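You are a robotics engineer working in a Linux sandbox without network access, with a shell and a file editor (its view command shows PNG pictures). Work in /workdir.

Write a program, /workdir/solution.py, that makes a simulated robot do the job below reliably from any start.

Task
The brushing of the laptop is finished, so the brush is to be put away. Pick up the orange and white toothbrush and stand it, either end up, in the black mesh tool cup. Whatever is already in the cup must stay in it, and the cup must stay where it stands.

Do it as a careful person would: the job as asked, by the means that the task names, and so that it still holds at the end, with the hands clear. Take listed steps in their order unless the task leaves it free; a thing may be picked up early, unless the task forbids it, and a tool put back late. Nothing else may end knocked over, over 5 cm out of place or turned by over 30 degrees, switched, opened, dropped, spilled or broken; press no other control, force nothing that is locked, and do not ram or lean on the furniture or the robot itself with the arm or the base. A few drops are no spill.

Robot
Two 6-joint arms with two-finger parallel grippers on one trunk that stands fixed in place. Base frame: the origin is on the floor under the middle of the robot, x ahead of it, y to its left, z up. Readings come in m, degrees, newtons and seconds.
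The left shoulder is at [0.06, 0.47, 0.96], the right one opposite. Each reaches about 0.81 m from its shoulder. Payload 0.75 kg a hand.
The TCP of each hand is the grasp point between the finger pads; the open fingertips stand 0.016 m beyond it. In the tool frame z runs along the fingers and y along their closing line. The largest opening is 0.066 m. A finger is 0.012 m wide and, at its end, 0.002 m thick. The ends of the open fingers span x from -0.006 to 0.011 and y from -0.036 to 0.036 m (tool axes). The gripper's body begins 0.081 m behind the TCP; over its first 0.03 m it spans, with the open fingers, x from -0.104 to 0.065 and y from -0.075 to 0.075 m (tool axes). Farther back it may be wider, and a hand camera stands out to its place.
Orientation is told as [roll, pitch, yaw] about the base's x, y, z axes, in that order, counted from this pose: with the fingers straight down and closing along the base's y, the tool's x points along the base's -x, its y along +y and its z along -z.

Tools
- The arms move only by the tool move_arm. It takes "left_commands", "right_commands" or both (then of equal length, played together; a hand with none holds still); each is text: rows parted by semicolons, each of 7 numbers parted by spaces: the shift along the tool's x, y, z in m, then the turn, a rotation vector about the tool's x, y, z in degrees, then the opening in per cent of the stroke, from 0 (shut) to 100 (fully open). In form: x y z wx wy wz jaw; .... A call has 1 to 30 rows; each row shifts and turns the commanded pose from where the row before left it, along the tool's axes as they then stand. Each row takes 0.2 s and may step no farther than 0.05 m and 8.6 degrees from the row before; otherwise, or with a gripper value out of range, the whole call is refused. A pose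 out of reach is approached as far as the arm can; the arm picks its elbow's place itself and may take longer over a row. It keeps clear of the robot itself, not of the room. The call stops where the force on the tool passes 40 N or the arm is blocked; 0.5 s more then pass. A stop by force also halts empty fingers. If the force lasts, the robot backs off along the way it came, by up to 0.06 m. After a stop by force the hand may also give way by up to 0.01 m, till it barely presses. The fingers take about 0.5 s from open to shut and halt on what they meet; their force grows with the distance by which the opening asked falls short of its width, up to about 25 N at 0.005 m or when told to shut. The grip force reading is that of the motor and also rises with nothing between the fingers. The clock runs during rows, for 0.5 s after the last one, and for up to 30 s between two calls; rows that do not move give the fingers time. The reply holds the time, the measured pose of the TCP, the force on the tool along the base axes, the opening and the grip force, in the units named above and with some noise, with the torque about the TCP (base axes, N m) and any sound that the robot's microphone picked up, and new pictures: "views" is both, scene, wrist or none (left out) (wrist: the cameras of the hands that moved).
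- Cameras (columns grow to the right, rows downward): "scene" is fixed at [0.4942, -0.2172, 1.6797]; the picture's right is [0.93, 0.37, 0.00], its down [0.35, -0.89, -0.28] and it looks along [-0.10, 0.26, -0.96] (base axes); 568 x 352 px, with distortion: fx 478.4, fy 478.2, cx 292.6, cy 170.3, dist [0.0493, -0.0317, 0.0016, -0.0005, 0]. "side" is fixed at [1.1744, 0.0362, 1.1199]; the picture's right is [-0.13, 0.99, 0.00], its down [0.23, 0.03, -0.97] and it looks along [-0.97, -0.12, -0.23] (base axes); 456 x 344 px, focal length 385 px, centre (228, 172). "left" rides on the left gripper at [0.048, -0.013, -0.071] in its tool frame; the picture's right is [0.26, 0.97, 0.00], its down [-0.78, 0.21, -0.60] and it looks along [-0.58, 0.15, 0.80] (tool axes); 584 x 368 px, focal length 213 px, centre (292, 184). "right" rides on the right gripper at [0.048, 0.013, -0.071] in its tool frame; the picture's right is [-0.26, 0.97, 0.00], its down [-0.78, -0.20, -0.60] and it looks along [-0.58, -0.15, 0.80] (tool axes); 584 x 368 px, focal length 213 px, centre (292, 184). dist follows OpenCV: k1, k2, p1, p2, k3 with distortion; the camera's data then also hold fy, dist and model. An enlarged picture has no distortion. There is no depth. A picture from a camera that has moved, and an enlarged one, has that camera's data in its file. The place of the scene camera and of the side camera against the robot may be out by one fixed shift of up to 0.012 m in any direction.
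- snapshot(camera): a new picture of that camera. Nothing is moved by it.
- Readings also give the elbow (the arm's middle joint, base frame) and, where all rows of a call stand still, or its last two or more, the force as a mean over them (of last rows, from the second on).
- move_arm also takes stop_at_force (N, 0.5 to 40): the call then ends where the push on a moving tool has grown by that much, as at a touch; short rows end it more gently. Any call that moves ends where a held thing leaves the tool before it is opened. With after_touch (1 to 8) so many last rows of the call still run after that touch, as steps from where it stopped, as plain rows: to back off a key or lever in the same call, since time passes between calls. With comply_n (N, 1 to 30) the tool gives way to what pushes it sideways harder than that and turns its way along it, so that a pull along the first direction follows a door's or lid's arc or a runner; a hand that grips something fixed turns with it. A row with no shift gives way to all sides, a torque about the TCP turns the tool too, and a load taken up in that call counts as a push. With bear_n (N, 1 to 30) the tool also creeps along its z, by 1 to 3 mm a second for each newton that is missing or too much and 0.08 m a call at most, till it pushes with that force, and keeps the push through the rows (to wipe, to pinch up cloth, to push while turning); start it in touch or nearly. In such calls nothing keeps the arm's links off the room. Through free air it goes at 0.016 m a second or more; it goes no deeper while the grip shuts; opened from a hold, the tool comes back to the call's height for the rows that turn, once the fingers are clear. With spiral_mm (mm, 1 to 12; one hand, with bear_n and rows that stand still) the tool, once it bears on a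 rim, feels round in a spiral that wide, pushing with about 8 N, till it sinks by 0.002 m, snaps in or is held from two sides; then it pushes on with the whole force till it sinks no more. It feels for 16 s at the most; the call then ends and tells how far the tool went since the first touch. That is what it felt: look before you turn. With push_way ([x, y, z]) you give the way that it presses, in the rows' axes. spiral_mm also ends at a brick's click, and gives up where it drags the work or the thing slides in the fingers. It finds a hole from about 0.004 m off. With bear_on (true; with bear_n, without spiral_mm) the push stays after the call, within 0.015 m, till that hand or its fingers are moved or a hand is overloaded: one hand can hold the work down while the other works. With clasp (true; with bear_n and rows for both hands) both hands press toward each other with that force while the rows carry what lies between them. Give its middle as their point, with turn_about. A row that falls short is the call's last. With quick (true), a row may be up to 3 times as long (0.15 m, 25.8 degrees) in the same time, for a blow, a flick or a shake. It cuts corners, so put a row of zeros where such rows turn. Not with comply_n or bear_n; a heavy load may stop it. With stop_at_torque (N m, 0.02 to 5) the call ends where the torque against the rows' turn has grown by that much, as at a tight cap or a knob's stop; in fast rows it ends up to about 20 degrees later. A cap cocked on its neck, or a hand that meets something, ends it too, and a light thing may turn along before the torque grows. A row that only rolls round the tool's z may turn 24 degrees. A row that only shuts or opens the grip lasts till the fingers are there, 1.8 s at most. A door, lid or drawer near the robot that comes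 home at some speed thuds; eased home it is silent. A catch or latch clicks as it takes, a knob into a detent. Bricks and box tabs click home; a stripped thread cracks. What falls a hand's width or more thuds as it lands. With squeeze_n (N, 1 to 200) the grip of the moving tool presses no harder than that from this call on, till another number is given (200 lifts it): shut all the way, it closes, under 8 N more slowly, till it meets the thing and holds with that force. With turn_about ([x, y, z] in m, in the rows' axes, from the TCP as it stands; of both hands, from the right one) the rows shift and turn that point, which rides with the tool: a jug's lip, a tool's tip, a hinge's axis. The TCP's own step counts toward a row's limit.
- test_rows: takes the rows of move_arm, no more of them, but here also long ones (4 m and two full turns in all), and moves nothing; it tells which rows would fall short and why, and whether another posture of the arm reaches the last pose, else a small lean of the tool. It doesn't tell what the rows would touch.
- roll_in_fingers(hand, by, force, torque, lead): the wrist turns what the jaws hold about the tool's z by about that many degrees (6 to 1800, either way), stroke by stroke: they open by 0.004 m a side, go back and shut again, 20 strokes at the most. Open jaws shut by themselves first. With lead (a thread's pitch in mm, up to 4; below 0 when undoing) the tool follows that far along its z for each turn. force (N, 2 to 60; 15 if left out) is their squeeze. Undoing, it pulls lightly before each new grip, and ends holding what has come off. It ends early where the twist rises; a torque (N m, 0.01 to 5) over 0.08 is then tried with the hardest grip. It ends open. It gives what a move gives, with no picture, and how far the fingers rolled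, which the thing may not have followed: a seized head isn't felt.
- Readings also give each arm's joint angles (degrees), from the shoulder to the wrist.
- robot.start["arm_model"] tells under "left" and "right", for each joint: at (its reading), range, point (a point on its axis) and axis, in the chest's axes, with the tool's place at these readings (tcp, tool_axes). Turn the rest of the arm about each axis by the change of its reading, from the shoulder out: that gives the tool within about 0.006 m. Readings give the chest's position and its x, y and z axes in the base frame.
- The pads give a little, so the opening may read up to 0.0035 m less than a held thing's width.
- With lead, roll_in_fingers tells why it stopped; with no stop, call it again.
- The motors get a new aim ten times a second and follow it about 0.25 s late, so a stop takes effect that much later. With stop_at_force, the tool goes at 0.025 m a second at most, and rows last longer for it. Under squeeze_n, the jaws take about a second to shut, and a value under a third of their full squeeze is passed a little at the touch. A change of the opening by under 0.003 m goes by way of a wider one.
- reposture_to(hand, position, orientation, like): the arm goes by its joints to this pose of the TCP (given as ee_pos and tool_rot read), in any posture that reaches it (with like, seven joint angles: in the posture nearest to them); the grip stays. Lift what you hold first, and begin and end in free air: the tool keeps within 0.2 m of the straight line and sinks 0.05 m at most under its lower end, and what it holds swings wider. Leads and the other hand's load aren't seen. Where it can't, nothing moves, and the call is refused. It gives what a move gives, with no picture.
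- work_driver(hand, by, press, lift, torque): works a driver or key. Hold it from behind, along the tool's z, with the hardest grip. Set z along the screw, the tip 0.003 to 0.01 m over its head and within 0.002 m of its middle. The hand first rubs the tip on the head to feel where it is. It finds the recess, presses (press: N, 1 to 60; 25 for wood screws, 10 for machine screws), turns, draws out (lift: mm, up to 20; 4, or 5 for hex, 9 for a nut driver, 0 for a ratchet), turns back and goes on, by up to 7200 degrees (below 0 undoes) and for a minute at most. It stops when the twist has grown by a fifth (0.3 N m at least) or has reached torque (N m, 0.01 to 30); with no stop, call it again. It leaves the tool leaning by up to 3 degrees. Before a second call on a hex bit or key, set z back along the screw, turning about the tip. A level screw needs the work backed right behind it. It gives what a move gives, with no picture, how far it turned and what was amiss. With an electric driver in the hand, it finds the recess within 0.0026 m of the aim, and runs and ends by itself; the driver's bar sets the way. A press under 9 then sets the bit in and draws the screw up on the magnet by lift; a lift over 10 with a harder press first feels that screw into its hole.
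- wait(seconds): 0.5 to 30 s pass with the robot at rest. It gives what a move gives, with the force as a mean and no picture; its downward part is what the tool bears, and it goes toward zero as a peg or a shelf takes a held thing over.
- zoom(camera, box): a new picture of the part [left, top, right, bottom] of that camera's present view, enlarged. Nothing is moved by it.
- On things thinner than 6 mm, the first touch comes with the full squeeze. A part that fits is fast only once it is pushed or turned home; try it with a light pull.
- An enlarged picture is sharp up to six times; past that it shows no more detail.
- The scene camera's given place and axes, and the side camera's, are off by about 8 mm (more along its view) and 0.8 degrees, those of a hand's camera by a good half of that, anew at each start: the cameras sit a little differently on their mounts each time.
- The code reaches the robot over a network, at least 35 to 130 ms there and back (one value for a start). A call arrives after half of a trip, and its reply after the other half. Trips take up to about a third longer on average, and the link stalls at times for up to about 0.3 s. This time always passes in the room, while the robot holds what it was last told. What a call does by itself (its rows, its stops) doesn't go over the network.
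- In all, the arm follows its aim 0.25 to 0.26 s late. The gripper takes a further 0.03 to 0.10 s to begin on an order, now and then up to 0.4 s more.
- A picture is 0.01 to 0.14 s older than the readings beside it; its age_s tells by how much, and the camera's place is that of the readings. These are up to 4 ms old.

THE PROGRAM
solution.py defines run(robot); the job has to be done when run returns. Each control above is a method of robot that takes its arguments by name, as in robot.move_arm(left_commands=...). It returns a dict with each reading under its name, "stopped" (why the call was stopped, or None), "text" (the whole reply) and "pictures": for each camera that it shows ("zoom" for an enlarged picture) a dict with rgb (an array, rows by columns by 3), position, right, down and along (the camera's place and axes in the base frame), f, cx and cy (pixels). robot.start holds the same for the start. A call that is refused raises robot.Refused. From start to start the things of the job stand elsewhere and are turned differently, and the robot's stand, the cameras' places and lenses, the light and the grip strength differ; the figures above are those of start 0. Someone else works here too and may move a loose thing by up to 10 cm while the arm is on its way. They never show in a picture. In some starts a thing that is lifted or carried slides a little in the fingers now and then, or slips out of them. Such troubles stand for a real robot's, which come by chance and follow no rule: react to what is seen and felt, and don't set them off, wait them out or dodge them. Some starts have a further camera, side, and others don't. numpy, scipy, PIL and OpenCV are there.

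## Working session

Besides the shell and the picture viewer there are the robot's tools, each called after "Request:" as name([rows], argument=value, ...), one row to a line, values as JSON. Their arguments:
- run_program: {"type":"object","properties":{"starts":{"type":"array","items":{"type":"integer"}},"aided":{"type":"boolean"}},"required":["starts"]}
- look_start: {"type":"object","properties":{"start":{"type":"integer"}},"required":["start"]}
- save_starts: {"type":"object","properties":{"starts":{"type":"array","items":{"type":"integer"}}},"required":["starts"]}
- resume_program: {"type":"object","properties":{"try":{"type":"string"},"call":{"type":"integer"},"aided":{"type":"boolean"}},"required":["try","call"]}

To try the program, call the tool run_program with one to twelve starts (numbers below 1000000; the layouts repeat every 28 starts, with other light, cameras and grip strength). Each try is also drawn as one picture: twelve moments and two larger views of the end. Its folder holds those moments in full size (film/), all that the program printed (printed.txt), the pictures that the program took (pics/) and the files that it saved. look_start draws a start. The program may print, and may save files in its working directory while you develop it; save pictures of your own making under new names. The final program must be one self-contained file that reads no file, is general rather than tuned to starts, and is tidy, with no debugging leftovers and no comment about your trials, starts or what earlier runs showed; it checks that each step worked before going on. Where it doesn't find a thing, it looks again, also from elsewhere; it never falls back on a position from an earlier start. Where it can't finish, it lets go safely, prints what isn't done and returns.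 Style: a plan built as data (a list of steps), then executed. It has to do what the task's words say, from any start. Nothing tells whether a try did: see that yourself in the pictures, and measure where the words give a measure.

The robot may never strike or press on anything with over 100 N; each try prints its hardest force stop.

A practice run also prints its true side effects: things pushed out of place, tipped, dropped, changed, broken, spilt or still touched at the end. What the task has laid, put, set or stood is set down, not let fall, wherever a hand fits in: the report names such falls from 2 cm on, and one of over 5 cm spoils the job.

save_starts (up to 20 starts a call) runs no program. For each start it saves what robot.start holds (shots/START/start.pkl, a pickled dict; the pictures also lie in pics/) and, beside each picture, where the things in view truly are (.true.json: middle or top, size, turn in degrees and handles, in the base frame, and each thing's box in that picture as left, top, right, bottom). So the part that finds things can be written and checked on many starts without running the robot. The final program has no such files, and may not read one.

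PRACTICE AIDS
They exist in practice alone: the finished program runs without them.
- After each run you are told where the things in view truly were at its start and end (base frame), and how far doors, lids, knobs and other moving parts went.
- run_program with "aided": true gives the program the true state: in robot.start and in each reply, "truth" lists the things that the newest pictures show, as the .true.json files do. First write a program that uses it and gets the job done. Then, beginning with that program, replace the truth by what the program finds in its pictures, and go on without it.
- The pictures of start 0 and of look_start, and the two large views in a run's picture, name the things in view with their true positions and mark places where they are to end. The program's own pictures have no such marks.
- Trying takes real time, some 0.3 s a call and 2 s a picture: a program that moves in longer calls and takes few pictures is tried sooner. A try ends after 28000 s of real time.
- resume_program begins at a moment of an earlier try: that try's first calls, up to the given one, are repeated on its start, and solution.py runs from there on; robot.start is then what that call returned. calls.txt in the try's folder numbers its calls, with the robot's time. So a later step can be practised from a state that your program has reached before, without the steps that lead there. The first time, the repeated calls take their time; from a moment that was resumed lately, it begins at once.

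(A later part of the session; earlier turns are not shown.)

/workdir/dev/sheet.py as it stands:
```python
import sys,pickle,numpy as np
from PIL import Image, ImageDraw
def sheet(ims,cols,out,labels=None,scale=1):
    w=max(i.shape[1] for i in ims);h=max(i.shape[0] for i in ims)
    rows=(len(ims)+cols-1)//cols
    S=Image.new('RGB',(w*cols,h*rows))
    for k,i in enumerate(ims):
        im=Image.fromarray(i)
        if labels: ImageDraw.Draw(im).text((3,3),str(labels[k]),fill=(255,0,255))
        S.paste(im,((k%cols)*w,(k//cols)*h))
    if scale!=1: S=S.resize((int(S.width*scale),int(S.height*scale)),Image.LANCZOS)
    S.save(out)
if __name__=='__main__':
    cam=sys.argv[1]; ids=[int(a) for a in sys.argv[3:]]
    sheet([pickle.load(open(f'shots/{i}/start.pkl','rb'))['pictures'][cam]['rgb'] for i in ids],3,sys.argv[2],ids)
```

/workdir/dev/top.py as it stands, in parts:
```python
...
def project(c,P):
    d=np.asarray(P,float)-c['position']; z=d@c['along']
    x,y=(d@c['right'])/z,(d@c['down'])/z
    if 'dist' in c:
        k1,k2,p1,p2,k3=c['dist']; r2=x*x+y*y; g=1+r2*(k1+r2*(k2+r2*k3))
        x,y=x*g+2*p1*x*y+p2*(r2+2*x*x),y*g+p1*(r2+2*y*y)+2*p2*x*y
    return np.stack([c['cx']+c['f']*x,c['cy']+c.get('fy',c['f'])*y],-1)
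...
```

View /tmp/a.png

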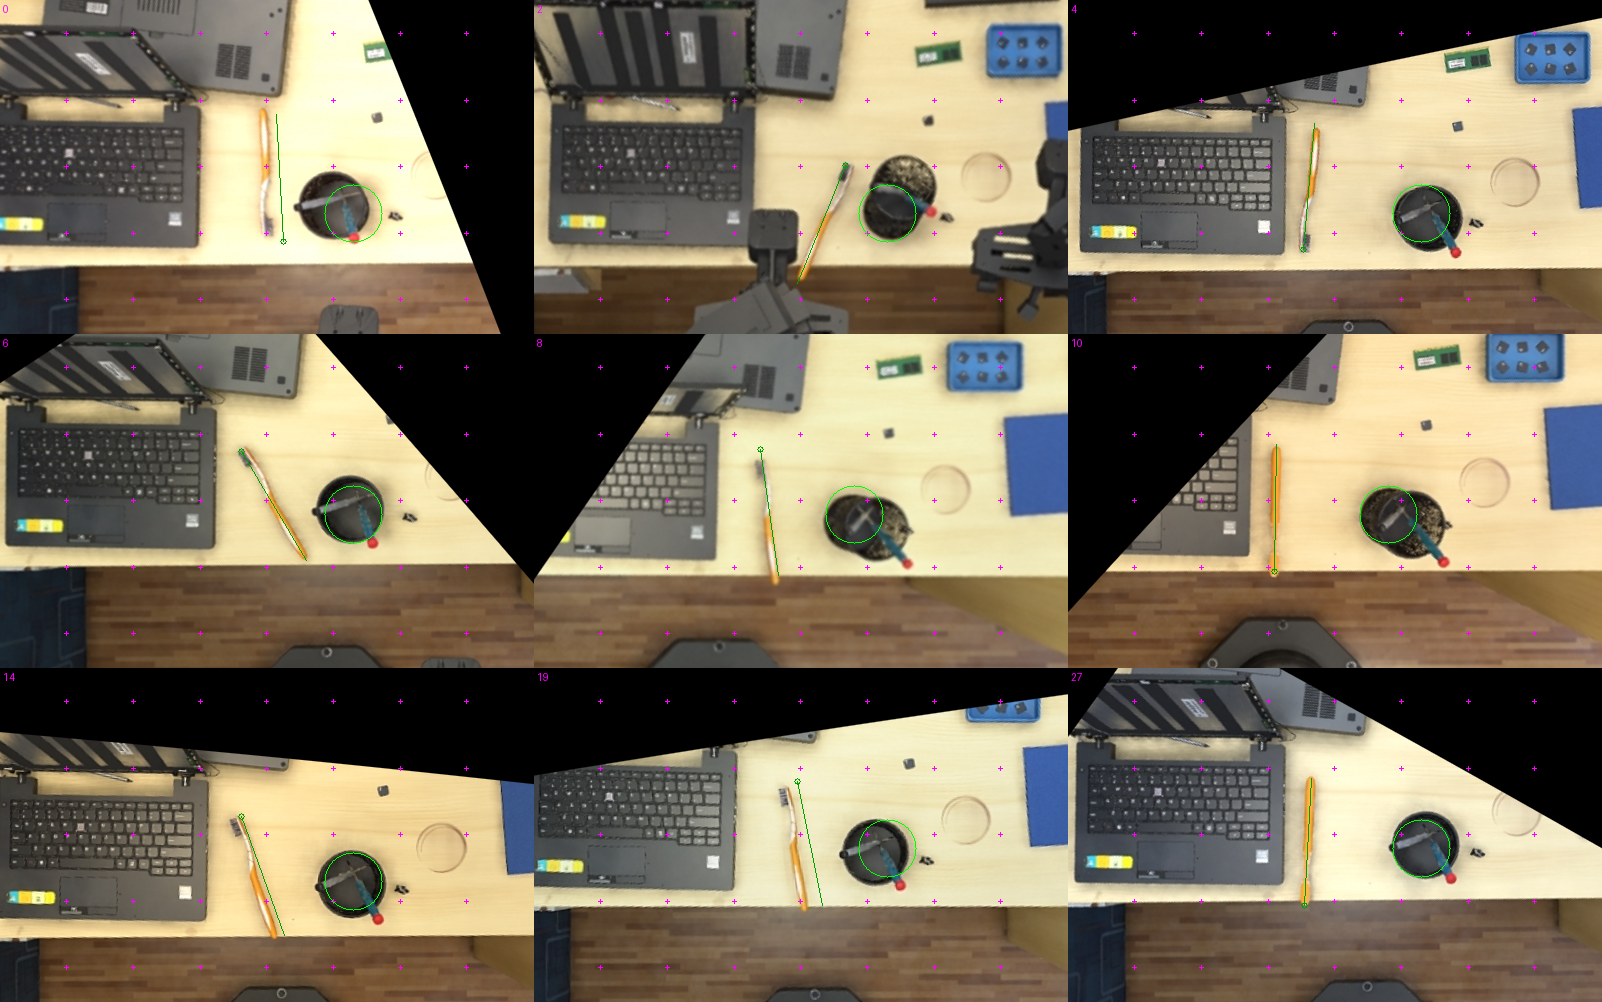

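```bash
cd /workdir; cat > dev/kin.py <<'E'
import numpy as np, pickle, json
from scipy.spatial.transform import Rotation as Ro
np.set_printoptions(precision=3,suppress=True,linewidth=200)
UP=np.array([0,0,1.])
def unit(v): return v/np.linalg.norm(v,axis=-1,keepdims=True)
class Kin:
    def __init__(s,start,hand):
        m=start['arm_model'][hand]; c=np.array(start['chest position'])
        s.P=np.array(m['point'])+c; s.A=np.array(m['axis']); s.at=np.array(m['at']); s.range=np.array(m['range'])
        s.tcp=np.array(m['tcp'])+c; s.R=np.array(m['tool_axes']).T
        s.S=s.P[1]; s.l1=np.linalg.norm(s.P[3]-s.S); s.l2=np.linalg.norm(s.P[5]-s.P[3]); s.l3=np.linalg.norm(s.tcp-s.P[5])
        s.side=np.sign(s.A[0][2])
        s.off=np.degrees(np.arccos((s.P[3]-s.S)[2]/s.l1))-s.at[1]
    def fk(s,q):
        p,R=s.tcp,s.R
        for i in range(6,-1,-1):
            if i==2: continue
            T=Ro.from_rotvec(unit(s.A[i])*np.radians(q[i]-s.at[i])).as_matrix()
            p=s.P[i]+T@(p-s.P[i]);R=T@R
        return p,R
    def ik(s,p,R):
        z=R[...,2]; w=p-s.l3*z-s.S
        d=np.linalg.norm(w,axis=-1); az=np.arctan2(w[...,1],w[...,0]); pol=np.arccos(w[...,2]/d)
        a1=pol-np.arccos(np.clip((s.l1**2+d*d-s.l2**2)/(2*s.l1*d),-1,1))
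        a2=pol+np.arccos(np.clip((s.l2**2+d*d-s.l1**2)/(2*s.l2*d),-1,1))
        f=np.stack([np.sin(a2)*np.cos(az),np.sin(a2)*np.sin(az),np.cos(a2)],-1)
        a=np.stack([-np.sin(az),np.cos(az),0*az],-1); n=np.cross(a,f)
        dot=lambda u,v:(u*v).sum(-1)
        q6=np.arccos(np.clip(dot(f,z),-1,1)); q5=np.arctan2(-dot(z,a),dot(z,n))
        q5=np.arctan2(dot(z,a),dot(z,n))
        b=unit(np.cross(f,z))
        q7=np.arctan2(dot(np.cross(b,R[...,1]),z),dot(b,R[...,1]))
        q2=np.degrees(a1)-s.off
        return np.stack([s.side*np.degrees(az),q2,0*az,np.degrees(a2)-q2,s.side*np.degrees(q5),np.degrees(q6),s.side*np.degrees(q7)],-1),d
if __name__=='__main__':
    s=pickle.load(open('shots/0/start.pkl','rb'))
    for h in('left','right'):
        k=Kin(s,h)
        for q in ([50,40,0,60,-30,60,65],[40,60,0,40,50,30,-120]):
            print(h,q,k.ik(*k.fk(q)))
    R0=np.diag([-1.,1,-1])
    for r in pickle.load(open('runs/003_start0/log.pkl','rb')):
        if 'right_ee_pos' in r and r['clock']>11:
            p,R=k.fk(r['right_joint angles']); Q=Ro.from_euler('xyz',r['right_tool_rot'],degrees=True).as_matrix()@R0
            print(p-r['right_ee_pos'],Ro.from_matrix(R@Q.T).as_rotvec(degrees=True))
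E
python3 dev/kin.py
```

```text
left [50, 40, 0, 60, -30, 60, 65] (array([ 50.002,  39.993,  -0.   ,  60.014, -30.049,  59.978,  65.073]), np.float64(0.551737203733528))
left [40, 60, 0, 40, 50, 30, -120] (array([  39.987,   60.014,   -0.   ,   39.97 ,   50.069,   30.043, -120.015]), np.float64(0.5868511046995053))
right [50, 40, 0, 60, -30, 60, 65] (array([ 49.998,  39.989,   0.   ,  60.036, -30.054,  59.973,  65.079]), np.float64(0.5517402871930599))
right [40, 60, 0, 40, 50, 30, -120] (array([  39.987,   60.006,    0.   ,   39.995,   50.085,   30.036, -120.034]), np.float64(0.5868768498631639))
[ 0. -0.  0.] [-0.068 -0.058 -0.02 ]
[ 0. -0.  0.] [ 0.035 -0.002 -0.045]
[-0.  0. -0.] [-0.057 -0.037  0.032]
[ 0. -0.  0.] [ 0.064 -0.001 -0.048]
[-0.    -0.001 -0.   ] [-0.102  0.082 -0.146]
[ 0.    -0.001 -0.   ] [-0.043  0.025 -0.119]
[-0.    -0.001 -0.   ] [-0.016  0.07  -0.057]
[ 0. -0.  0.] [ 0.068 -0.002 -0.048]
[-0.  0.  0.] [-0.002 -0.035  0.044]
[-0.    -0.    -0.001] [-0.018  0.107  0.005]
[-0. -0.  0.] [-0.009  0.022 -0.108]
```

```bash
cd /workdir; cat > dev/feas.py <<'E'
import sys; sys.path.insert(0,'/workdir/dev')
from kin import *
import itertools
def hand_points(gap,side):
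    pts=[]
    for z,x0,x1,t in ((0.016,-0.006,0.011,0.003),(0.0,-0.011,0.016,0.011),(-0.015,-0.016,0.021,0.019),(-0.03,-0.022,0.026,0.026),(-0.05,-0.031,0.033,0.031)):
        for sg in(-1,1):
            for x in(x0,x1): pts.append((x,sg*(gap/2+t),z))
    for y in np.linspace(-0.077,0.077,9):
        w=0.032-0.012*abs(y)/0.077
        for x in(-w,w):
            for z in(-0.07,-0.097): pts.append((x,y,z))
    for x,z in((0.06,-0.075),(0.047,-0.063)):
        for y in(0.003,0.023): pts.append((x,side*y,z))
    for x,z in((-0.1,-0.079),(-0.118,-0.1),(-0.075,-0.128),(-0.06,-0.105)):
        for y in(-0.028,0.028): pts.append((x,y,z))
    for z in(-0.13,-0.17,-0.21):
        for x in(-0.03,0.03):
            for y in(-0.03,0.03): pts.append((x,y,z))
    return np.array(pts)
def segd(P,a,b):
    t=np.clip((P-a)@(b-a)/((b-a)@(b-a)),0,1); return np.linalg.norm(P-a-t[...,None]*(b-a),axis=-1)
def boxd(P,lo,hi): 
    q=np.maximum(np.array(lo)-P,P-np.array(hi)); return np.linalg.norm(np.maximum(q,0),axis=-1)+np.minimum(q.max(-1),0)
def clear(P,cup):
    Q=P-np.array([cup[0],cup[1],0.77])
    q=np.stack([np.hypot(Q[...,0],Q[...,1])-0.044,Q[...,2]-0.101],-1)
    dc=np.linalg.norm(np.maximum(q,0),axis=-1)+np.minimum(q.max(-1),0)
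    dc=np.minimum(dc,segd(Q,np.array([0.032,0,0]),np.array([-0.044,-0.029,0.135]))-0.008)
    dc=np.minimum(dc,segd(Q,np.array([0.025,-0.028,0]),np.array([-0.002,0.046,0.115]))-0.006)
    dl=boxd(Q,[-0.055,0.21,0],[0.17,0.52,0.02])
    return dc.min(-1),dl.min(-1),Q[...,20:,2].min(-1)
def frames(b,th,ph):
    y=np.cross(UP,b); th,ph=np.radians(th)[:,None],np.radians(ph)[:,None]
    dn=-UP*np.cos(ph)-y*np.sin(ph); yy=y*np.cos(ph)-UP*np.sin(ph)
    z=b*np.sin(th)+dn*np.cos(th)
    return np.stack([np.cross(yy,z),yy,z],-1)
if __name__=='__main__':
  for i in range(28):
    s=pickle.load(open(f'shots/{i}/start.pkl','rb'))
    th={t['name']:t for t in json.load(open(f'shots/{i}/pics/000_scene.true.json'))['things']}
    B=th['orange toothbrush'];cup=th['mesh tool cup']['centre']
    a=np.radians(B['yaw']);b=np.array([np.cos(a),np.sin(a),0]);head_near=b[0]<0
    if head_near:b=-b
    out=f"{i:2d} {B['centre'][:2]} {np.degrees(np.arctan2(b[1],b[0])):4.0f} {'H' if head_near else 'h'} "
    for h in('right','left'):
        k=Kin(s,h)
        G=np.array(list(itertools.product(np.arange(0.045 if head_near else 0.025,0.0701,0.005),np.arange(20,56,5),np.arange(-15,21,5))))
        R=frames(b,G[:,1],G[:,2]); pts=hand_points(0.034,k.side)
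        g=np.array(B['centre'])+b*(G[:,:1]-0.095)
        p=g-R@np.array([0.003,0,0.009]); W=p[:,None]+pts@R.transpose(0,2,1); p[:,2]+=0.77-W[:,:4,2].min(1); W=p[:,None]+pts@R.transpose(0,2,1)
        q,d=k.ik(p,R); dc,dl,dt=clear(W,cup)
        sc=np.minimum.reduce([dc-0.005,dl+0.005,dt-0.002,(0.603-d),(70-q[:,1])*0.004]); sc=np.minimum(sc,0.02)-abs(G[:,2])*0.0003
        j=sc.argmax()
        out+=f"| {h[0]} s{G[j,0]:.3f} th{G[j,1]:.0f} ph{G[j,2]:3.0f} cup{dc[j]:6.3f} lap{dl[j]:6.3f} tab{dt[j]:.3f} d{d[j]:.3f} q2 {q[j,1]:.0f} q6 {q[j,5]:.0f} sc{sc[j]:6.3f}"
    print(out)
E
python3 dev/feas.py
```

```text
 0 [0.583, -0.02]    3 H | r s0.045 th50 ph 15 cup 0.019 lap 0.031 tab0.019 d0.570 q2 64 q6 57 sc 0.009| l s0.045 th45 ph 20 cup 0.025 lap 0.026 tab0.032 d0.555 q2 59 q6 34 sc 0.014
 1 [0.532, -0.018]  -15 h | r s0.025 th35 ph  0 cup 0.061 lap 0.047 tab0.044 d0.579 q2 63 q6 67 sc 0.020| l s0.025 th20 ph  0 cup 0.036 lap 0.047 tab0.062 d0.565 q2 56 q6 55 sc 0.020
 2 [0.513, -0.031]  -22 h | r s0.025 th30 ph  0 cup 0.059 lap 0.057 tab0.050 d0.583 q2 63 q6 72 sc 0.020| l s0.025 th20 ph  0 cup 0.036 lap 0.056 tab0.062 d0.554 q2 53 q6 51 sc 0.020
 3 [0.551, 0.029]   17 H | r s0.045 th35 ph  0 cup 0.026 lap 0.037 tab0.044 d0.559 q2 57 q6 41 sc 0.020| l s0.045 th30 ph  5 cup 0.032 lap 0.033 tab0.052 d0.581 q2 62 q6 62 sc 0.018
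 4 [0.57, 0.039]   -5 H | r s0.055 th40 ph-15 cup 0.048 lap 0.009 tab0.042 d0.588 q2 67 q6 47 sc 0.009| l s0.065 th25 ph -5 cup 0.041 lap 0.009 tab0.056 d0.589 q2 64 q6 63 sc 0.012
 5 [0.535, -0.027]    0 H | r s0.045 th30 ph  0 cup 0.026 lap 0.072 tab0.050 d0.548 q2 54 q6 51 sc 0.020| l s0.045 th40 ph  0 cup 0.035 lap 0.072 tab0.037 d0.577 q2 63 q6 56 sc 0.020
 6 [0.592, -0.011]   31 h | r s0.025 th50 ph 20 cup 0.021 lap 0.096 tab0.019 d0.495 q2 49 q6 28 sc 0.010| l s0.025 th20 ph 20 cup 0.019 lap 0.078 tab0.054 d0.623 q2 78 q6 70 sc-0.037
 7 [0.551, -0.018]  -13 h | r s0.025 th35 ph  0 cup 0.051 lap 0.040 tab0.044 d0.583 q2 64 q6 66 sc 0.020| l s0.025 th20 ph  0 cup 0.037 lap 0.041 tab0.062 d0.579 q2 60 q6 60 sc 0.020
 8 [0.582, 0.047]    8 h | r s0.025 th45 ph  0 cup 0.058 lap 0.065 tab0.030 d0.577 q2 64 q6 47 sc 0.020| l s0.025 th25 ph  0 cup 0.035 lap 0.060 tab0.056 d0.577 q2 60 q6 62 sc 0.020
 9 [0.574, -0.023]   -1 h | r s0.025 th45 ph  0 cup 0.030 lap 0.056 tab0.030 d0.542 q2 56 q6 47 sc 0.020| l s0.025 th45 ph  0 cup 0.030 lap 0.056 tab0.030 d0.574 q2 63 q6 52 sc 0.020
10 [0.589, 0.089]   -1 H | r s0.045 th30 ph-15 cup 0.054 lap 0.014 tab0.053 d0.638 q2 79 q6 62 sc-0.039| l s0.045 th35 ph  0 cup 0.072 lap 0.012 tab0.044 d0.523 q2 50 q6 40 sc 0.017
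11 [0.527, -0.036]  -18 h | r s0.025 th25 ph  0 cup 0.033 lap 0.058 tab0.056 d0.578 q2 60 q6 68 sc 0.020| l s0.025 th25 ph  0 cup 0.033 lap 0.058 tab0.056 d0.559 q2 55 q6 49 sc 0.020
12 [0.541, -0.005]   20 H | r s0.045 th45 ph 15 cup 0.025 lap 0.063 tab0.028 d0.520 q2 51 q6 40 sc 0.015| l s0.045 th45 ph 15 cup 0.025 lap 0.063 tab0.035 d0.580 q2 65 q6 59 sc 0.015
13 [0.521, -0.032]    5 h | r s0.025 th25 ph  0 cup 0.028 lap 0.085 tab0.056 d0.523 q2 48 q6 47 sc 0.020| l s0.025 th40 ph  0 cup 0.050 lap 0.089 tab0.037 d0.581 q2 64 q6 62 sc 0.020
14 [0.538, 0.005]   20 h | r s0.025 th45 ph  0 cup 0.029 lap 0.072 tab0.030 d0.488 q2 46 q6 26 sc 0.020| l s0.025 th30 ph 10 cup 0.028 lap 0.062 tab0.054 d0.581 q2 62 q6 61 sc 0.017
15 [0.588, -0.006]   14 h | r s0.025 th40 ph 20 cup 0.022 lap 0.045 tab0.034 d0.567 q2 60 q6 56 sc 0.011| l s0.025 th40 ph 20 cup 0.022 lap 0.045 tab0.037 d0.569 q2 61 q6 45 sc 0.011
16 [0.574, 0.01]   14 H | r s0.045 th45 ph 15 cup 0.027 lap 0.043 tab0.028 d0.567 q2 61 q6 50 sc 0.015| l s0.045 th45 ph 15 cup 0.027 lap 0.043 tab0.035 d0.566 q2 61 q6 49 sc 0.015
17 [0.553, -0.023]   18 h | r s0.025 th50 ph 10 cup 0.023 lap 0.088 tab0.020 d0.483 q2 47 q6 35 sc 0.015| l s0.025 th35 ph 20 cup 0.025 lap 0.073 tab0.042 d0.577 q2 62 q6 51 sc 0.014
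18 [0.566, 0.022]   15 H | r s0.045 th45 ph  5 cup 0.025 lap 0.040 tab0.029 d0.553 q2 58 q6 40 sc 0.018| l s0.045 th45 ph  5 cup 0.025 lap 0.040 tab0.032 d0.579 q2 65 q6 60 sc 0.018
19 [0.587, -0.014]   11 h | r s0.025 th30 ph  0 cup 0.026 lap 0.075 tab0.050 d0.554 q2 55 q6 45 sc 0.020| l s0.025 th35 ph 15 cup 0.046 lap 0.065 tab0.048 d0.582 q2 64 q6 50 sc 0.015
20 [0.554, -0.002]   -8 H | r s0.045 th45 ph  0 cup 0.055 lap 0.028 tab0.030 d0.580 q2 65 q6 60 sc 0.020| l s0.045 th25 ph  0 cup 0.034 lap 0.031 tab0.056 d0.579 q2 61 q6 57 sc 0.020
21 [0.571, -0.022]   -2 h | r s0.025 th40 ph  0 cup 0.029 lap 0.057 tab0.037 d0.550 q2 56 q6 49 sc 0.020| l s0.025 th40 ph  0 cup 0.029 lap 0.057 tab0.037 d0.575 q2 62 q6 53 sc 0.020
22 [0.598, -0.023]   -8 H | r s0.045 th40 ph -5 cup 0.034 lap 0.052 tab0.039 d0.581 q2 64 q6 53 sc 0.018| l s0.045 th45 ph  0 cup 0.043 lap 0.049 tab0.030 d0.580 q2 65 q6 45 sc 0.020
23 [0.593, -0.026]    0 h | r s0.025 th25 ph  0 cup 0.029 lap 0.072 tab0.056 d0.583 q2 62 q6 60 sc 0.020| l s0.025 th45 ph  5 cup 0.049 lap 0.069 tab0.032 d0.579 q2 64 q6 49 sc 0.018
24 [0.589, -0.006]  -14 H | r s0.045 th40 ph-15 cup 0.025 lap 0.034 tab0.042 d0.580 q2 64 q6 50 sc 0.015| l s0.045 th30 ph  0 cup 0.027 lap 0.026 tab0.050 d0.582 q2 63 q6 51 sc 0.020
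25 [0.571, -0.025]    8 h | r s0.025 th45 ph 15 cup 0.025 lap 0.059 tab0.028 d0.540 q2 55 q6 51 sc 0.015| l s0.025 th45 ph 15 cup 0.025 lap 0.059 tab0.035 d0.568 q2 62 q6 47 sc 0.015
26 [0.544, -0.017]   20 h | r s0.025 th50 ph  0 cup 0.023 lap 0.093 tab0.021 d0.464 q2 45 q6 26 sc 0.018| l s0.025 th20 ph 20 cup 0.025 lap 0.065 tab0.054 d0.576 q2 60 q6 50 sc 0.014
27 [0.589, 0.04]   -3 H | r s0.045 th45 ph-15 cup 0.069 lap 0.009 tab0.035 d0.586 q2 67 q6 45 sc 0.008| l s0.050 th50 ph  0 cup 0.086 lap 0.009 tab0.021 d0.533 q2 55 q6 39 sc 0.014
```

```bash
cd /workdir; cat > solution.py <<'E'
import numpy as np, pickle
from scipy.spatial.transform import Rotation as Ro
np.set_printoptions(precision=1,suppress=True,linewidth=200)
R0=np.diag([-1.,1,-1])
def pose(r,h): return np.array(r[h+'_ee_pos']), Ro.from_euler('xyz',r[h+'_tool_rot'],degrees=True).as_matrix()@R0
def rows(p0,Ra,p1,Rb,jaw,step=0.02,turn=6):
    rv=Ro.from_matrix(Ra.T@Rb).as_rotvec()
    n=max(1,int(np.ceil(max(np.linalg.norm(p1-p0)/step,np.degrees(np.linalg.norm(rv))/turn))))
    out=[]
    for i in range(n):
        R=Ra@Ro.from_rotvec(rv*i/n).as_matrix()
        out.append(list(R.T@(p1-p0)/n)+list(np.degrees(rv)/n)+[jaw])
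    return out
def txt(rs): return '; '.join(' '.join('%.5f'%v for v in r) for r in rs)
def tilt(yaw,th): return Ro.from_euler('yz',[-th,yaw],degrees=True).as_matrix()@R0
def run(robot):
    s=robot.start; log=[]; h='right'
    cmd=pose(s,h)
    def show(tag,r):
        q,Q=pose(r,h)
        print(tag,cmd[0]*1000,'err',(q-cmd[0])*1000,Ro.from_matrix(Q@cmd[1].T).as_rotvec(degrees=True),'F',r[h+'_ft_force'],r[h+'_joint angles'],r['stopped'],r['clock'])
        log.append(r)
    def go(p,R,jaw=50,views='none',step=0.02,hold=0,**kw):
        nonlocal cmd
        p=np.array(p,float)
        rs=rows(*cmd,p,R,jaw,step)+[[0]*6+[jaw]]*hold
        r=robot.move_arm(**{h+'_commands':txt(rs)},views=views,**kw)
        cmd=(p,R); show('go  ',r); return r
    def wait(t): show('wait',robot.wait(seconds=t))
    R=tilt(0,40)
    go([0.48,-0.28,0.95],R); wait(.5); wait(1); wait(3)
    go([0.48,-0.28,0.95],R);go([0.48,-0.28,0.95],R,hold=5)
    go([0.50,-0.28,0.87],R); wait(.5); wait(2)
    go([0.50,-0.28,0.92],R); wait(.5); wait(2)
    go([0.50,-0.28,0.92],R,hold=5)
    go([0.50,-0.28,0.925],R);go([0.50,-0.28,0.93],R);go([0.50,-0.28,0.935],R);go([0.50,-0.28,0.94],R)
    go([0.50,-0.28,0.935],R);go([0.50,-0.28,0.93],R);go([0.50,-0.28,0.925],R);go([0.50,-0.28,0.92],R)
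    go([0.54,-0.28,0.92],R);go([0.54,-0.26,0.92],R);go([0.54,-0.28,0.92],R);go([0.52,-0.28,0.92],R)
    go([0.54,-0.28,0.83],R,views='both')
    for z in np.arange(0.82,0.769,-0.004): go([0.54,-0.28,z],R)
    go([0.54,-0.28,0.77],R,views='both')
    go([0.54,-0.28,0.83],R)
    r=go([0.54,-0.28,0.77],R,stop_at_force=5,step=0.004); print(r['text'])
    cmd=pose(r,h)
    go(cmd[0],cmd[1]); wait(1)
    go([0.54,-0.28,0.83],R)
    go([0.54,-0.28,0.815],R)
    d=R.T@[0,0,-1]
    r=go([0.54,-0.28,0.815],R,hold=14,bear_n=3,push_way=list(d)); print(r['text'])
    cmd=pose(r,h)
    go(cmd[0],cmd[1]); wait(1)
    go([0.54,-0.28,0.85],R)
    pickle.dump(log,open('log.pkl','wb'))
E
```

```text
(no output)
```

Request:
run_program(starts=[0], aided=true)

```text
start 0: the program ran to its end; ended at 65 s after 50 calls; force stops 0; side effects: none; picture: runs/004_start0/film.png
truly, at the start (base frame, m): orange toothbrush middle [0.583, -0.02, 0.777], turned -177.0 degrees; mesh tool cup middle [0.53, -0.13, 0.82], turned -90.0 degrees; teal precision screwdriver middle [0.524, -0.146, 0.84], turned -98.0 degrees; grey precision screwdriver middle [0.54, -0.123, 0.83], turned -143.0 degrees; wad of old tape middle [0.519, -0.211, 0.775]; right click key middle [0.491, 0.227, 0.787], slid to -0.0 (shut 0.0, open 0.001); right arrow key middle [0.547, 0.105, 0.787], slid to -0.0 (shut 0.0, open 0.001); down arrow key middle [0.548, 0.126, 0.787], slid to -0.0 (shut 0.0, open 0.001); left arrow key middle [0.548, 0.146, 0.787], slid to -0.0 (shut 0.0, open 0.001); page down key middle [0.559, 0.105, 0.787], slid to -0.0 (shut 0.0, open 0.001); up arrow key middle [0.56, 0.125, 0.787], slid to -0.0 (shut 0.0, open 0.001); touchpad middle [0.518, 0.246, 0.787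], slid to -0.0 (shut 0.0, open 0.001); page up key middle [0.56, 0.146, 0.787], slid to -0.0 (shut 0.0, open 0.001); right ctrl key middle [0.558, 0.165, 0.787], slid to -0.0 (shut 0.0, open 0.001); menu key middle [0.559, 0.183, 0.787], slid to -0.0 (shut 0.0, open 0.001); right shift key middle [0.575, 0.119, 0.787], slid to -0.0 (shut 0.0, open 0.001)
truly, at the end (base frame, m): orange toothbrush middle [0.583, -0.02, 0.777], turned -177.0 degrees; mesh tool cup middle [0.53, -0.13, 0.82], turned -90.0 degrees; wad of old tape middle [0.519, -0.211, 0.775]; teal precision screwdriver middle [0.524, -0.146, 0.84], turned -98.0 degrees; loose letter t keycap middle [0.665, -0.185, 0.771], turned -78.0 degrees; blue microfibre cloth middle [0.62, -0.438, 0.773], its own corners [[0.54, -0.368, 0.773], [0.55, -0.518, 0.773], [0.699, -0.507, 0.773], [0.69, -0.357, 0.773]], 100% lying open; grey precision screwdriver middle [0.54, -0.123, 0.83], turned -143.0 degrees; wad of old tape middle [0.5, -0.48, 0.775]; spare letter a keycap middle [0.75, -0.295, 0.775], turned -140.0 degrees; spare letter e keycap middle [0.75, -0.324, 0.775], turned -103.0 degrees; blue parts tray middle [0.765, -0.325, 0.778], turned -90.0 degrees; memory module middle [0.765, -0.2, 0.772], turned -82.0 degrees; spare letter r keycap middle [0.779, -0.324, 0.775], turned 8.0 degrees; spare letter s keycap middle [0.779, -0.353, 0.775], turned 45.0 degrees; slim battery pack middle [0.85, -0.28, 0.778], turned -87.0 degrees; dusting brush middle [0.855, -0.485, 0.778], turned 2.0 degrees
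truly, parts that move: right click key slides from 0 (shut) to 1 (open) mm: -0 at the start, -0 to -0 on the way, -0 at the end; right arrow key slides from 0 (shut) to 1 (open) mm: -0 at the start, -0 to -0 on the way, -0 at the end; down arrow key slides from 0 (shut) to 1 (open) mm: -0 at the start, -0 to -0 on the way, -0 at the end; left arrow key slides from 0 (shut) to 1 (open) mm: -0 at the start, -0 to -0 on the way, -0 at the end; page down key slides from 0 (shut) to 1 (open) mm: -0 at the start, -0 to -0 on the way, -0 at the end; up arrow key slides from 0 (shut) to 1 (open) mm: -0 at the start, -0 to -0 on the way, -0 at the end; touchpad slides from 0 (shut) to 1 (open) mm: -0 at the start, -0 to -0 on the way, -0 at the end; page up key slides from 0 (shut) to 1 (open) mm: -0 at the start, -0 to -0 on the way, -0 at the end
.4]
right_ft_force: [4.1, 1.4, -4.8]
right_torque: [0.29, -0.01, 0.35]
right_grip_width: 0.0327
right_finger_force: 0.0
right_joint angles: [28.5, 29.5, 0.0, 108.4, -71.4, 18.4, 93.4]
right_elbow: [0.2379, -0.3764, 1.1901]
right joints allow a turn about the tool's z of: [80.0, -270.0]
chest position: [-0.0, -0.0001, 0.9599]
chest axes: [[1.0, 0.0, 0.0], [0.0, 1.0, 0.0], [0.0, 0.0, 1.0]]
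stopped in row 6 (right hand): the force on the tool changed by as much as was asked; the commanded pose now lies on the row's line, as far along as the tool got
go   [ 539.3 -278.3  814.8] err [-0.8  0.1 -0.6] [-0.2  0.3  0.2] F [6.7, 3.7, -6.1] [28.5, 29.5, 0.0, 108.4, -70.5, 18.4, 92.3] None 53.8
wait [ 539.3 -278.3  814.8] err [-1.1 -0.1 -0.7] [-0.2  0.3  0.2] F [6.2, 3.9, -6.0] [28.5, 29.5, 0.0, 108.5, -70.4, 18.5, 92.2] None 55.4
go   [ 540. -280.  830.] err [-2.2 -0.1 -6.8] [-0.5  0.9  0.1] F [9.5, 4.8, -8.7] [28.5, 28.1, 0.0, 108.5, -66.5, 19.4, 87.6] None 56.3
go   [ 540. -280.  815.] err [ 1.9  0.2 12.2] [ 0.1 -0.7 -0.3] F [2.2, 2.3, 3.2] [28.5, 28.1, 0.0, 108.5, -71.4, 19.2, 93.0] None 57.1
go   [ 540. -280.  815.] err [  1.7   0.4 -25.7] [ 0.1 -0.8 -0.1] F [-2.4, -1.2, 4.6] [28.5, 33.5, 0.0, 108.6, -87.8, 18.1, 110.1] None 60.7
clock: 60.7
left_ee_pos: [0.2762, 0.0907, 1.0787]
left_tool_rot: [0.6, 0.4, 0.0]
left_ft_force: [-1.9, 2.3, -1.3]
left_mean force: [-1.72, 2.95, -2.41]
left_torque: [-0.15, -0.11, 0.0]
left_grip_width: 0.0661
left_finger_force: 0.0
left_joint angles: [60.3, 16.7, 0.0, 64.0, 0.1, 100.1, 60.2]
left_elbow: [0.1305, 0.3473, 1.2269]
right_ee_pos: [0.5417, -0.2796, 0.7893]
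right_tool_rot: [0.1, -40.8, -0.2]
right_ft_force: [-2.4, -1.2, 4.6]
right_mean force: [-1.31, -0.09, 5.04]
right_torque: [-0.32, -0.1, -0.36]
right_grip_width: 0.0327
right_finger_force: 0.1
right_joint angles: [28.5, 33.5, 0.0, 108.6, -87.8, 18.1, 110.1]
right_elbow: [0.2461, -0.3656, 1.1787]
right joints allow a turn about the tool's z of: [60.0, -280.0]
chest position: [-0.0, -0.0001, 0.9599]
chest axes: [[1.0, 0.0, 0.0], [0.0, 1.0, 0.0], [0.0, 0.0, 1.0]]
go   [ 541.7 -279.6  789.3] err [-0.1  0.1 -0.3] [ 0.  -0.   0.1] F [-1.2, -0.4, 5.6] [28.5, 33.6, 0.0, 108.6, -87.9, 18.1, 110.1] None 61.6
wait [ 541.7 -279.6  789.3] err [-0.1 -0.1 -0.8] [ 0.  -0.   0.1] F [-1.7, -0.4, 5.5] [28.5, 33.6, 0.0, 108.6, -87.9, 18.1, 110.1] None 63.2
go   [ 540. -280.  850.] err [ -4.7  -0.4 -22.8] [-1.   1.9  0.7] F [-0.6, -0.8, -7.8] [28.4, 27.4, 0.0, 108.3, -61.2, 19.8, 81.5] None 64.7
```

```bash
cd /workdir; d=$(ls -d runs/* | tail -1); echo $d; grep -v -E '^(left_|chest|right_elbow|right joints|right_torque)' $d/printed.txt | cut -c1-260
```

```text
runs/004_start0
go   [ 480. -280.  950.] err [-1.2  2.6  5.6] [ 0.8 -0.1 -0.2] F [1.3, 1.5, 5.8] [33.3, 4.9, 0.0, 114.2, -40.5, 32.2, 63.0] None 3.0
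wait [ 480. -280.  950.] err [-0.9  1.3  4.8] [ 0.7 -0.2 -0. ] F [0.7, 2.0, 5.1] [33.2, 4.9, 0.0, 114.4, -40.8, 31.9, 63.1] None 4.2
wait [ 480. -280.  950.] err [-1.1  1.1  4.3] [ 0.7 -0.1 -0. ] F [-0.3, 0.6, 6.2] [33.1, 4.9, 0.0, 114.4, -40.8, 31.9, 63.1] None 5.8
wait [ 480. -280.  950.] err [-1.3  0.6  3.1] [ 0.6 -0.1  0. ] F [-0.7, 0.0, 4.3] [33.1, 5.0, 0.0, 114.5, -40.8, 31.8, 63.1] None 9.5
go   [ 480. -280.  950.] err [-1.3  0.6  2.9] [ 0.6 -0.   0. ] F [-1.1, 0.2, 3.7] [33.1, 5.0, 0.0, 114.5, -40.8, 31.8, 63.1] None 10.4
go   [ 480. -280.  950.] err [-1.4  0.4  2.6] [ 0.6 -0.   0. ] F [-1.1, -0.4, 4.8] [33.1, 5.0, 0.0, 114.5, -40.8, 31.8, 63.1] None 12.2
go   [ 500. -280.  870.] err [-1.4  1.7  5.8] [ 0.5 -0.  -0.1] F [-5.5, -1.8, 4.5] [31.6, 16.5, 0.0, 115.8, -59.2, 22.7, 82.7] None 13.8
wait [ 500. -280.  870.] err [-1.2  1.7  5.3] [ 0.4 -0.  -0.1] F [-5.1, -1.6, 5.4] [31.5, 16.6, 0.0, 115.8, -59.5, 22.7, 82.9] None 15.1
wait [ 500. -280.  870.] err [-0.9  1.7  5.3] [ 0.5 -0.  -0. ] F [-4.5, -0.8, 5.4] [31.5, 16.6, 0.0, 115.8, -59.5, 22.6, 82.9] None 17.7
go   [ 500. -280.  920.] err [ -4.5   0.5 -13.6] [-0.4  1.6  0.3] F [0.5, -1.2, -7.8] [31.5, 12.5, 0.0, 113.6, -45.3, 27.3, 67.1] None 19.0
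wait [ 500. -280.  920.] err [ -4.5   0.5 -13. ] [-0.3  1.7  0.1] F [0.0, 0.5, -9.4] [31.5, 12.5, 0.0, 113.6, -45.1, 27.4, 67.0] None 20.1
wait [ 500. -280.  920.] err [ -3.8   0.4 -11.9] [-0.2  1.5  0.1] F [2.2, 2.3, -7.8] [31.5, 12.4, 0.0, 113.5, -45.1, 27.4, 67.0] None 22.8
go   [ 500. -280.  920.] err [ -3.4   0.5 -11.4] [-0.2  1.5  0.1] F [3.4, 3.1, -7.1] [31.4, 12.3, 0.0, 113.4, -45.1, 27.4, 67.0] None 24.6
go   [ 500. -280.  925.] err [ -4.    0.  -13.7] [-0.4  1.7 -0. ] F [0.3, -0.8, -9.8] [31.4, 12.1, 0.0, 113.1, -43.9, 28.1, 65.7] None 25.5
go   [ 500. -280.  930.] err [ -2.6   1.  -13.3] [-0.3  1.7  0.1] F [0.3, -0.8, -9.6] [31.4, 11.7, 0.0, 112.4, -42.5, 28.8, 64.1] None 26.4
go   [ 500. -280.  935.] err [ -2.6   0.8 -14.7] [-0.3  1.7  0.1] F [-0.3, 1.0, -9.2] [31.4, 11.3, 0.0, 112.2, -41.7, 29.3, 63.1] None 27.3
go   [ 500. -280.  940.] err [ -2.8   0.6 -14.8] [-0.3  1.7  0. ] F [0.4, 0.0, -9.8] [31.4, 10.8, 0.0, 111.8, -40.7, 30.0, 62.0] None 28.1
go   [ 500. -280.  935.] err [-1.3  0.4 -8. ] [-0.2  1.3 -0.1] F [4.7, 4.5, -2.1] [31.4, 10.7, 0.0, 111.7, -41.4, 29.9, 62.7] None 29.0
go   [ 500. -280.  930.] err [ 0.   0.9 -2.4] [ 0.2  0.7 -0.2] F [8.3, 5.9, 1.5] [31.4, 10.7, 0.0, 111.9, -42.5, 29.3, 64.1] None 29.8
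go   [ 500. -280.  925.] err [0.6 1.4 2.2] [ 0.5  0.2 -0.2] F [4.9, 4.0, 4.1] [31.4, 10.7, 0.0, 112.2, -43.5, 28.7, 65.3] None 30.7
go   [ 500. -280.  920.] err [0.2 1.3 6.1] [ 0.6 -0.1 -0.1] F [0.6, 2.9, 6.0] [31.4, 10.7, 0.0, 112.6, -44.6, 28.0, 66.4] None 31.5
go   [ 540. -280.  920.] err [-4.2  2.4  2.6] [0.6 0.1 0.2] F [-13.0, -6.2, -0.3] [28.7, 16.1, 0.0, 105.3, -39.6, 27.9, 59.1] None 32.9
go   [ 540. -260.  920.] err [-3.  -1.1  2.6] [ 0.5  0.3 -0.1] F [-11.9, -8.6, 0.8] [30.7, 17.6, 0.0, 102.8, -39.8, 30.0, 60.6] None 34.0
go   [ 540. -280.  920.] err [-1.2  3.1 -5. ] [ 0.1  0.9 -0.1] F [9.3, 7.7, -0.3] [28.7, 17.6, 0.0, 104.2, -39.4, 28.6, 59.0] None 35.0
go   [ 520. -280.  920.] err [ -1.1  -0.4 -11.1] [-0.4  1.6 -0.4] F [14.5, 7.6, -2.7] [29.8, 15.4, 0.0, 108.7, -42.1, 28.1, 62.8] None 36.1
go   [ 540. -280.  830.] err [-1.7  0.8  1.3] [ 0.4  0.3 -0.2] F [-9.3, -2.9, 6.2] [28.5, 27.1, 0.0, 108.6, -65.9, 19.3, 87.6] None 37.8
go   [ 540. -280.  820.] err [-0.2  1.1  1.8] [ 0.4  0.2 -0.1] F [-8.1, -3.2, 6.2] [28.4, 28.6, 0.0, 108.5, -69.9, 18.7, 91.7] None 38.7
go   [ 540. -280.  816.] err [0.3 1.5 3.5] [ 0.5 -0.  -0.1] F [-5.8, -1.4, 6.2] [28.4, 29.0, 0.0, 108.5, -71.7, 18.5, 93.5] None 39.6
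go   [ 540. -280.  812.] err [1. 2. 5.] [ 0.5 -0.2 -0.1] F [-1.6, -0.4, 5.1] [28.4, 29.4, 0.0, 108.5, -73.4, 18.3, 95.4] None 40.4
go   [ 540. -280.  808.] err [1.  1.6 5.3] [ 0.6 -0.2 -0.3] F [-1.6, -0.7, 4.5] [28.4, 29.9, 0.0, 108.5, -75.1, 18.3, 97.3] None 41.2
go   [ 540. -280.  804.] err [1.2 1.6 5.5] [ 0.6 -0.3 -0.3] F [-0.5, -0.8, 5.4] [28.4, 30.5, 0.0, 108.5, -76.7, 18.2, 99.0] None 42.1
go   [ 540. -280.  800.] err [1.1 1.8 5.6] [ 0.6 -0.3 -0.2] F [-1.3, 0.5, 4.8] [28.4, 31.0, 0.0, 108.5, -78.6, 18.0, 100.9] None 43.0
go   [ 540. -280.  796.] err [1.  1.7 5.1] [ 0.5 -0.2 -0.2] F [-2.9, 0.2, 5.2] [28.4, 31.6, 0.0, 108.5, -80.3, 17.9, 102.7] None 43.8
go   [ 540. -280.  792.] err [0.6 1.2 4.3] [ 0.5 -0.1 -0.2] F [-5.1, -1.6, 6.6] [28.4, 32.3, 0.0, 108.5, -81.8, 17.8, 104.3] None 44.7
go   [ 540. -280.  788.] err [0.5 1.  4.7] [ 0.5 -0.1 -0.2] F [-3.5, -1.6, 5.3] [28.4, 32.9, 0.0, 108.5, -83.7, 17.8, 106.3] None 45.6
go   [ 540. -280.  784.] err [0.2 1.1 4.3] [ 0.5 -0.1 -0.3] F [-7.5, -2.4, 8.1] [28.5, 33.4, 0.0, 108.5, -85.2, 17.8, 108.0] None 46.4
go   [ 540. -280.  780.] err [1.1 2.1 8.4] [ 0.7 -0.5 -0.3] F [-8.8, -1.2, 10.3] [28.5, 33.6, 0.0, 108.5, -87.2, 17.7, 110.0] None 47.2
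go   [ 540. -280.  776.] err [ 2.   2.9 12. ] [ 0.8 -0.9 -0.2] F [-14.7, -3.2, 18.8] [28.5, 33.8, 0.0, 108.5, -89.3, 17.7, 112.2] None 48.1
go   [ 540. -280.  772.] err [ 2.7  3.1 15.7] [ 1.1 -1.2 -0.2] F [-19.5, -6.4, 24.2] [28.6, 33.9, 0.0, 108.5, -90.5, 17.7, 113.5] None 49.0
go   [ 540. -280.  770.] err [ 3.1  3.4 17.6] [ 1.1 -1.4 -0.1] F [-20.7, -7.0, 24.7] [28.6, 34.0, 0.0, 108.5, -91.5, 17.8, 114.5] None 49.8
go   [ 540. -280.  830.] err [ -3.    1.4 -13.4] [-0.1  1.3  0.2] F [10.1, 5.3, -10.0] [28.5, 29.0, 0.0, 108.4, -67.2, 18.7, 88.7] None 51.1
go   [ 540. -280.  770.] err [-0.7  1.7 44.8] [ 0.3  0.5 -0.1] F [4.1, 1.4, -4.8] [28.5, 29.5, 0.0, 108.4, -71.4, 18.4, 93.4] stopped in row 6 (right hand): the force on the tool changed by as much as was asked; the commanded pose now lies on the row's line, a
clock: 52.9
right_ee_pos: [0.5393, -0.2783, 0.8148]
right_tool_rot: [0.4, -39.5, -0.4]
right_ft_force: [4.1, 1.4, -4.8]
right_grip_width: 0.0327
right_finger_force: 0.0
right_joint angles: [28.5, 29.5, 0.0, 108.4, -71.4, 18.4, 93.4]
stopped in row 6 (right hand): the force on the tool changed by as much as was asked; the commanded pose now lies on the row's line, as far along as the tool got
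go   [ 539.3 -278.3  814.8] err [-0.8  0.1 -0.6] [-0.2  0.3  0.2] F [6.7, 3.7, -6.1] [28.5, 29.5, 0.0, 108.4, -70.5, 18.4, 92.3] None 53.8
wait [ 539.3 -278.3  814.8] err [-1.1 -0.1 -0.7] [-0.2  0.3  0.2] F [6.2, 3.9, -6.0] [28.5, 29.5, 0.0, 108.5, -70.4, 18.5, 92.2] None 55.4
go   [ 540. -280.  830.] err [-2.2 -0.1 -6.8] [-0.5  0.9  0.1] F [9.5, 4.8, -8.7] [28.5, 28.1, 0.0, 108.5, -66.5, 19.4, 87.6] None 56.3
go   [ 540. -280.  815.] err [ 1.9  0.2 12.2] [ 0.1 -0.7 -0.3] F [2.2, 2.3, 3.2] [28.5, 28.1, 0.0, 108.5, -71.4, 19.2, 93.0] None 57.1
go   [ 540. -280.  815.] err [  1.7   0.4 -25.7] [ 0.1 -0.8 -0.1] F [-2.4, -1.2, 4.6] [28.5, 33.5, 0.0, 108.6, -87.8, 18.1, 110.1] None 60.7
clock: 60.7
right_ee_pos: [0.5417, -0.2796, 0.7893]
right_tool_rot: [0.1, -40.8, -0.2]
right_ft_force: [-2.4, -1.2, 4.6]
right_mean force: [-1.31, -0.09, 5.04]
right_grip_width: 0.0327
right_finger_force: 0.1
right_joint angles: [28.5, 33.5, 0.0, 108.6, -87.8, 18.1, 110.1]
go   [ 541.7 -279.6  789.3] err [-0.1  0.1 -0.3] [ 0.  -0.   0.1] F [-1.2, -0.4, 5.6] [28.5, 33.6, 0.0, 108.6, -87.9, 18.1, 110.1] None 61.6
wait [ 541.7 -279.6  789.3] err [-0.1 -0.1 -0.8] [ 0.  -0.   0.1] F [-1.7, -0.4, 5.5] [28.5, 33.6, 0.0, 108.6, -87.9, 18.1, 110.1] None 63.2
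go   [ 540. -280.  850.] err [ -4.7  -0.4 -22.8] [-1.   1.9  0.7] F [-0.6, -0.8, -7.8] [28.4, 27.4, 0.0, 108.3, -61.2, 19.8, 81.5] None 64.7
```

```bash
cd /workdir; cat > /tmp/o.py <<'E'
import sys; sys.path.insert(0,'/workdir/dev')
from top import project
from sheet import sheet
from feas import *
import cv2
R0=np.diag([-1.,1,-1])
ims=[]
for r in pickle.load(open('runs/003_start0/log.pkl','rb')):
    for cam,c in r.get('pictures',{}).items():
        if cam not in('right','zoom'): continue
        im=c['rgb'].copy()
        def line(P,col):
            uv=project(c,P); cv2.polylines(im,[np.round(uv).astype(np.int32)],False,col,1)
        a=np.linspace(0,2*np.pi,40)
        for z in(0.77,0.871): line(np.stack([0.53+0.044*np.cos(a),-0.13+0.044*np.sin(a),0*a+z],-1),(0,255,0))
        d=np.array([np.cos(np.radians(-177)),np.sin(np.radians(-177)),0])*0.095;B=np.array([0.583,-0.02,0.777])
        line([B-d,B+d],(0,255,0))
        if 'right_ee_pos' in r: last=r
        try:
            R=Ro.from_euler('xyz',last['right_tool_rot'],degrees=True).as_matrix()@R0
            P=hand_points(last['right_grip_width'],1)@R.T+last['right_ee_pos']
            for u in project(c,P[:20] if cam=='right' else P): cv2.circle(im,tuple(int(v) for v in np.clip(u,-999,999)),2,(255,0,255),-1)
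            ims.append(im)
        except NameError: pass
sheet(ims,3,'/tmp/a.png')
E
python3 /tmp/o.py
```

```text
(no output)
```

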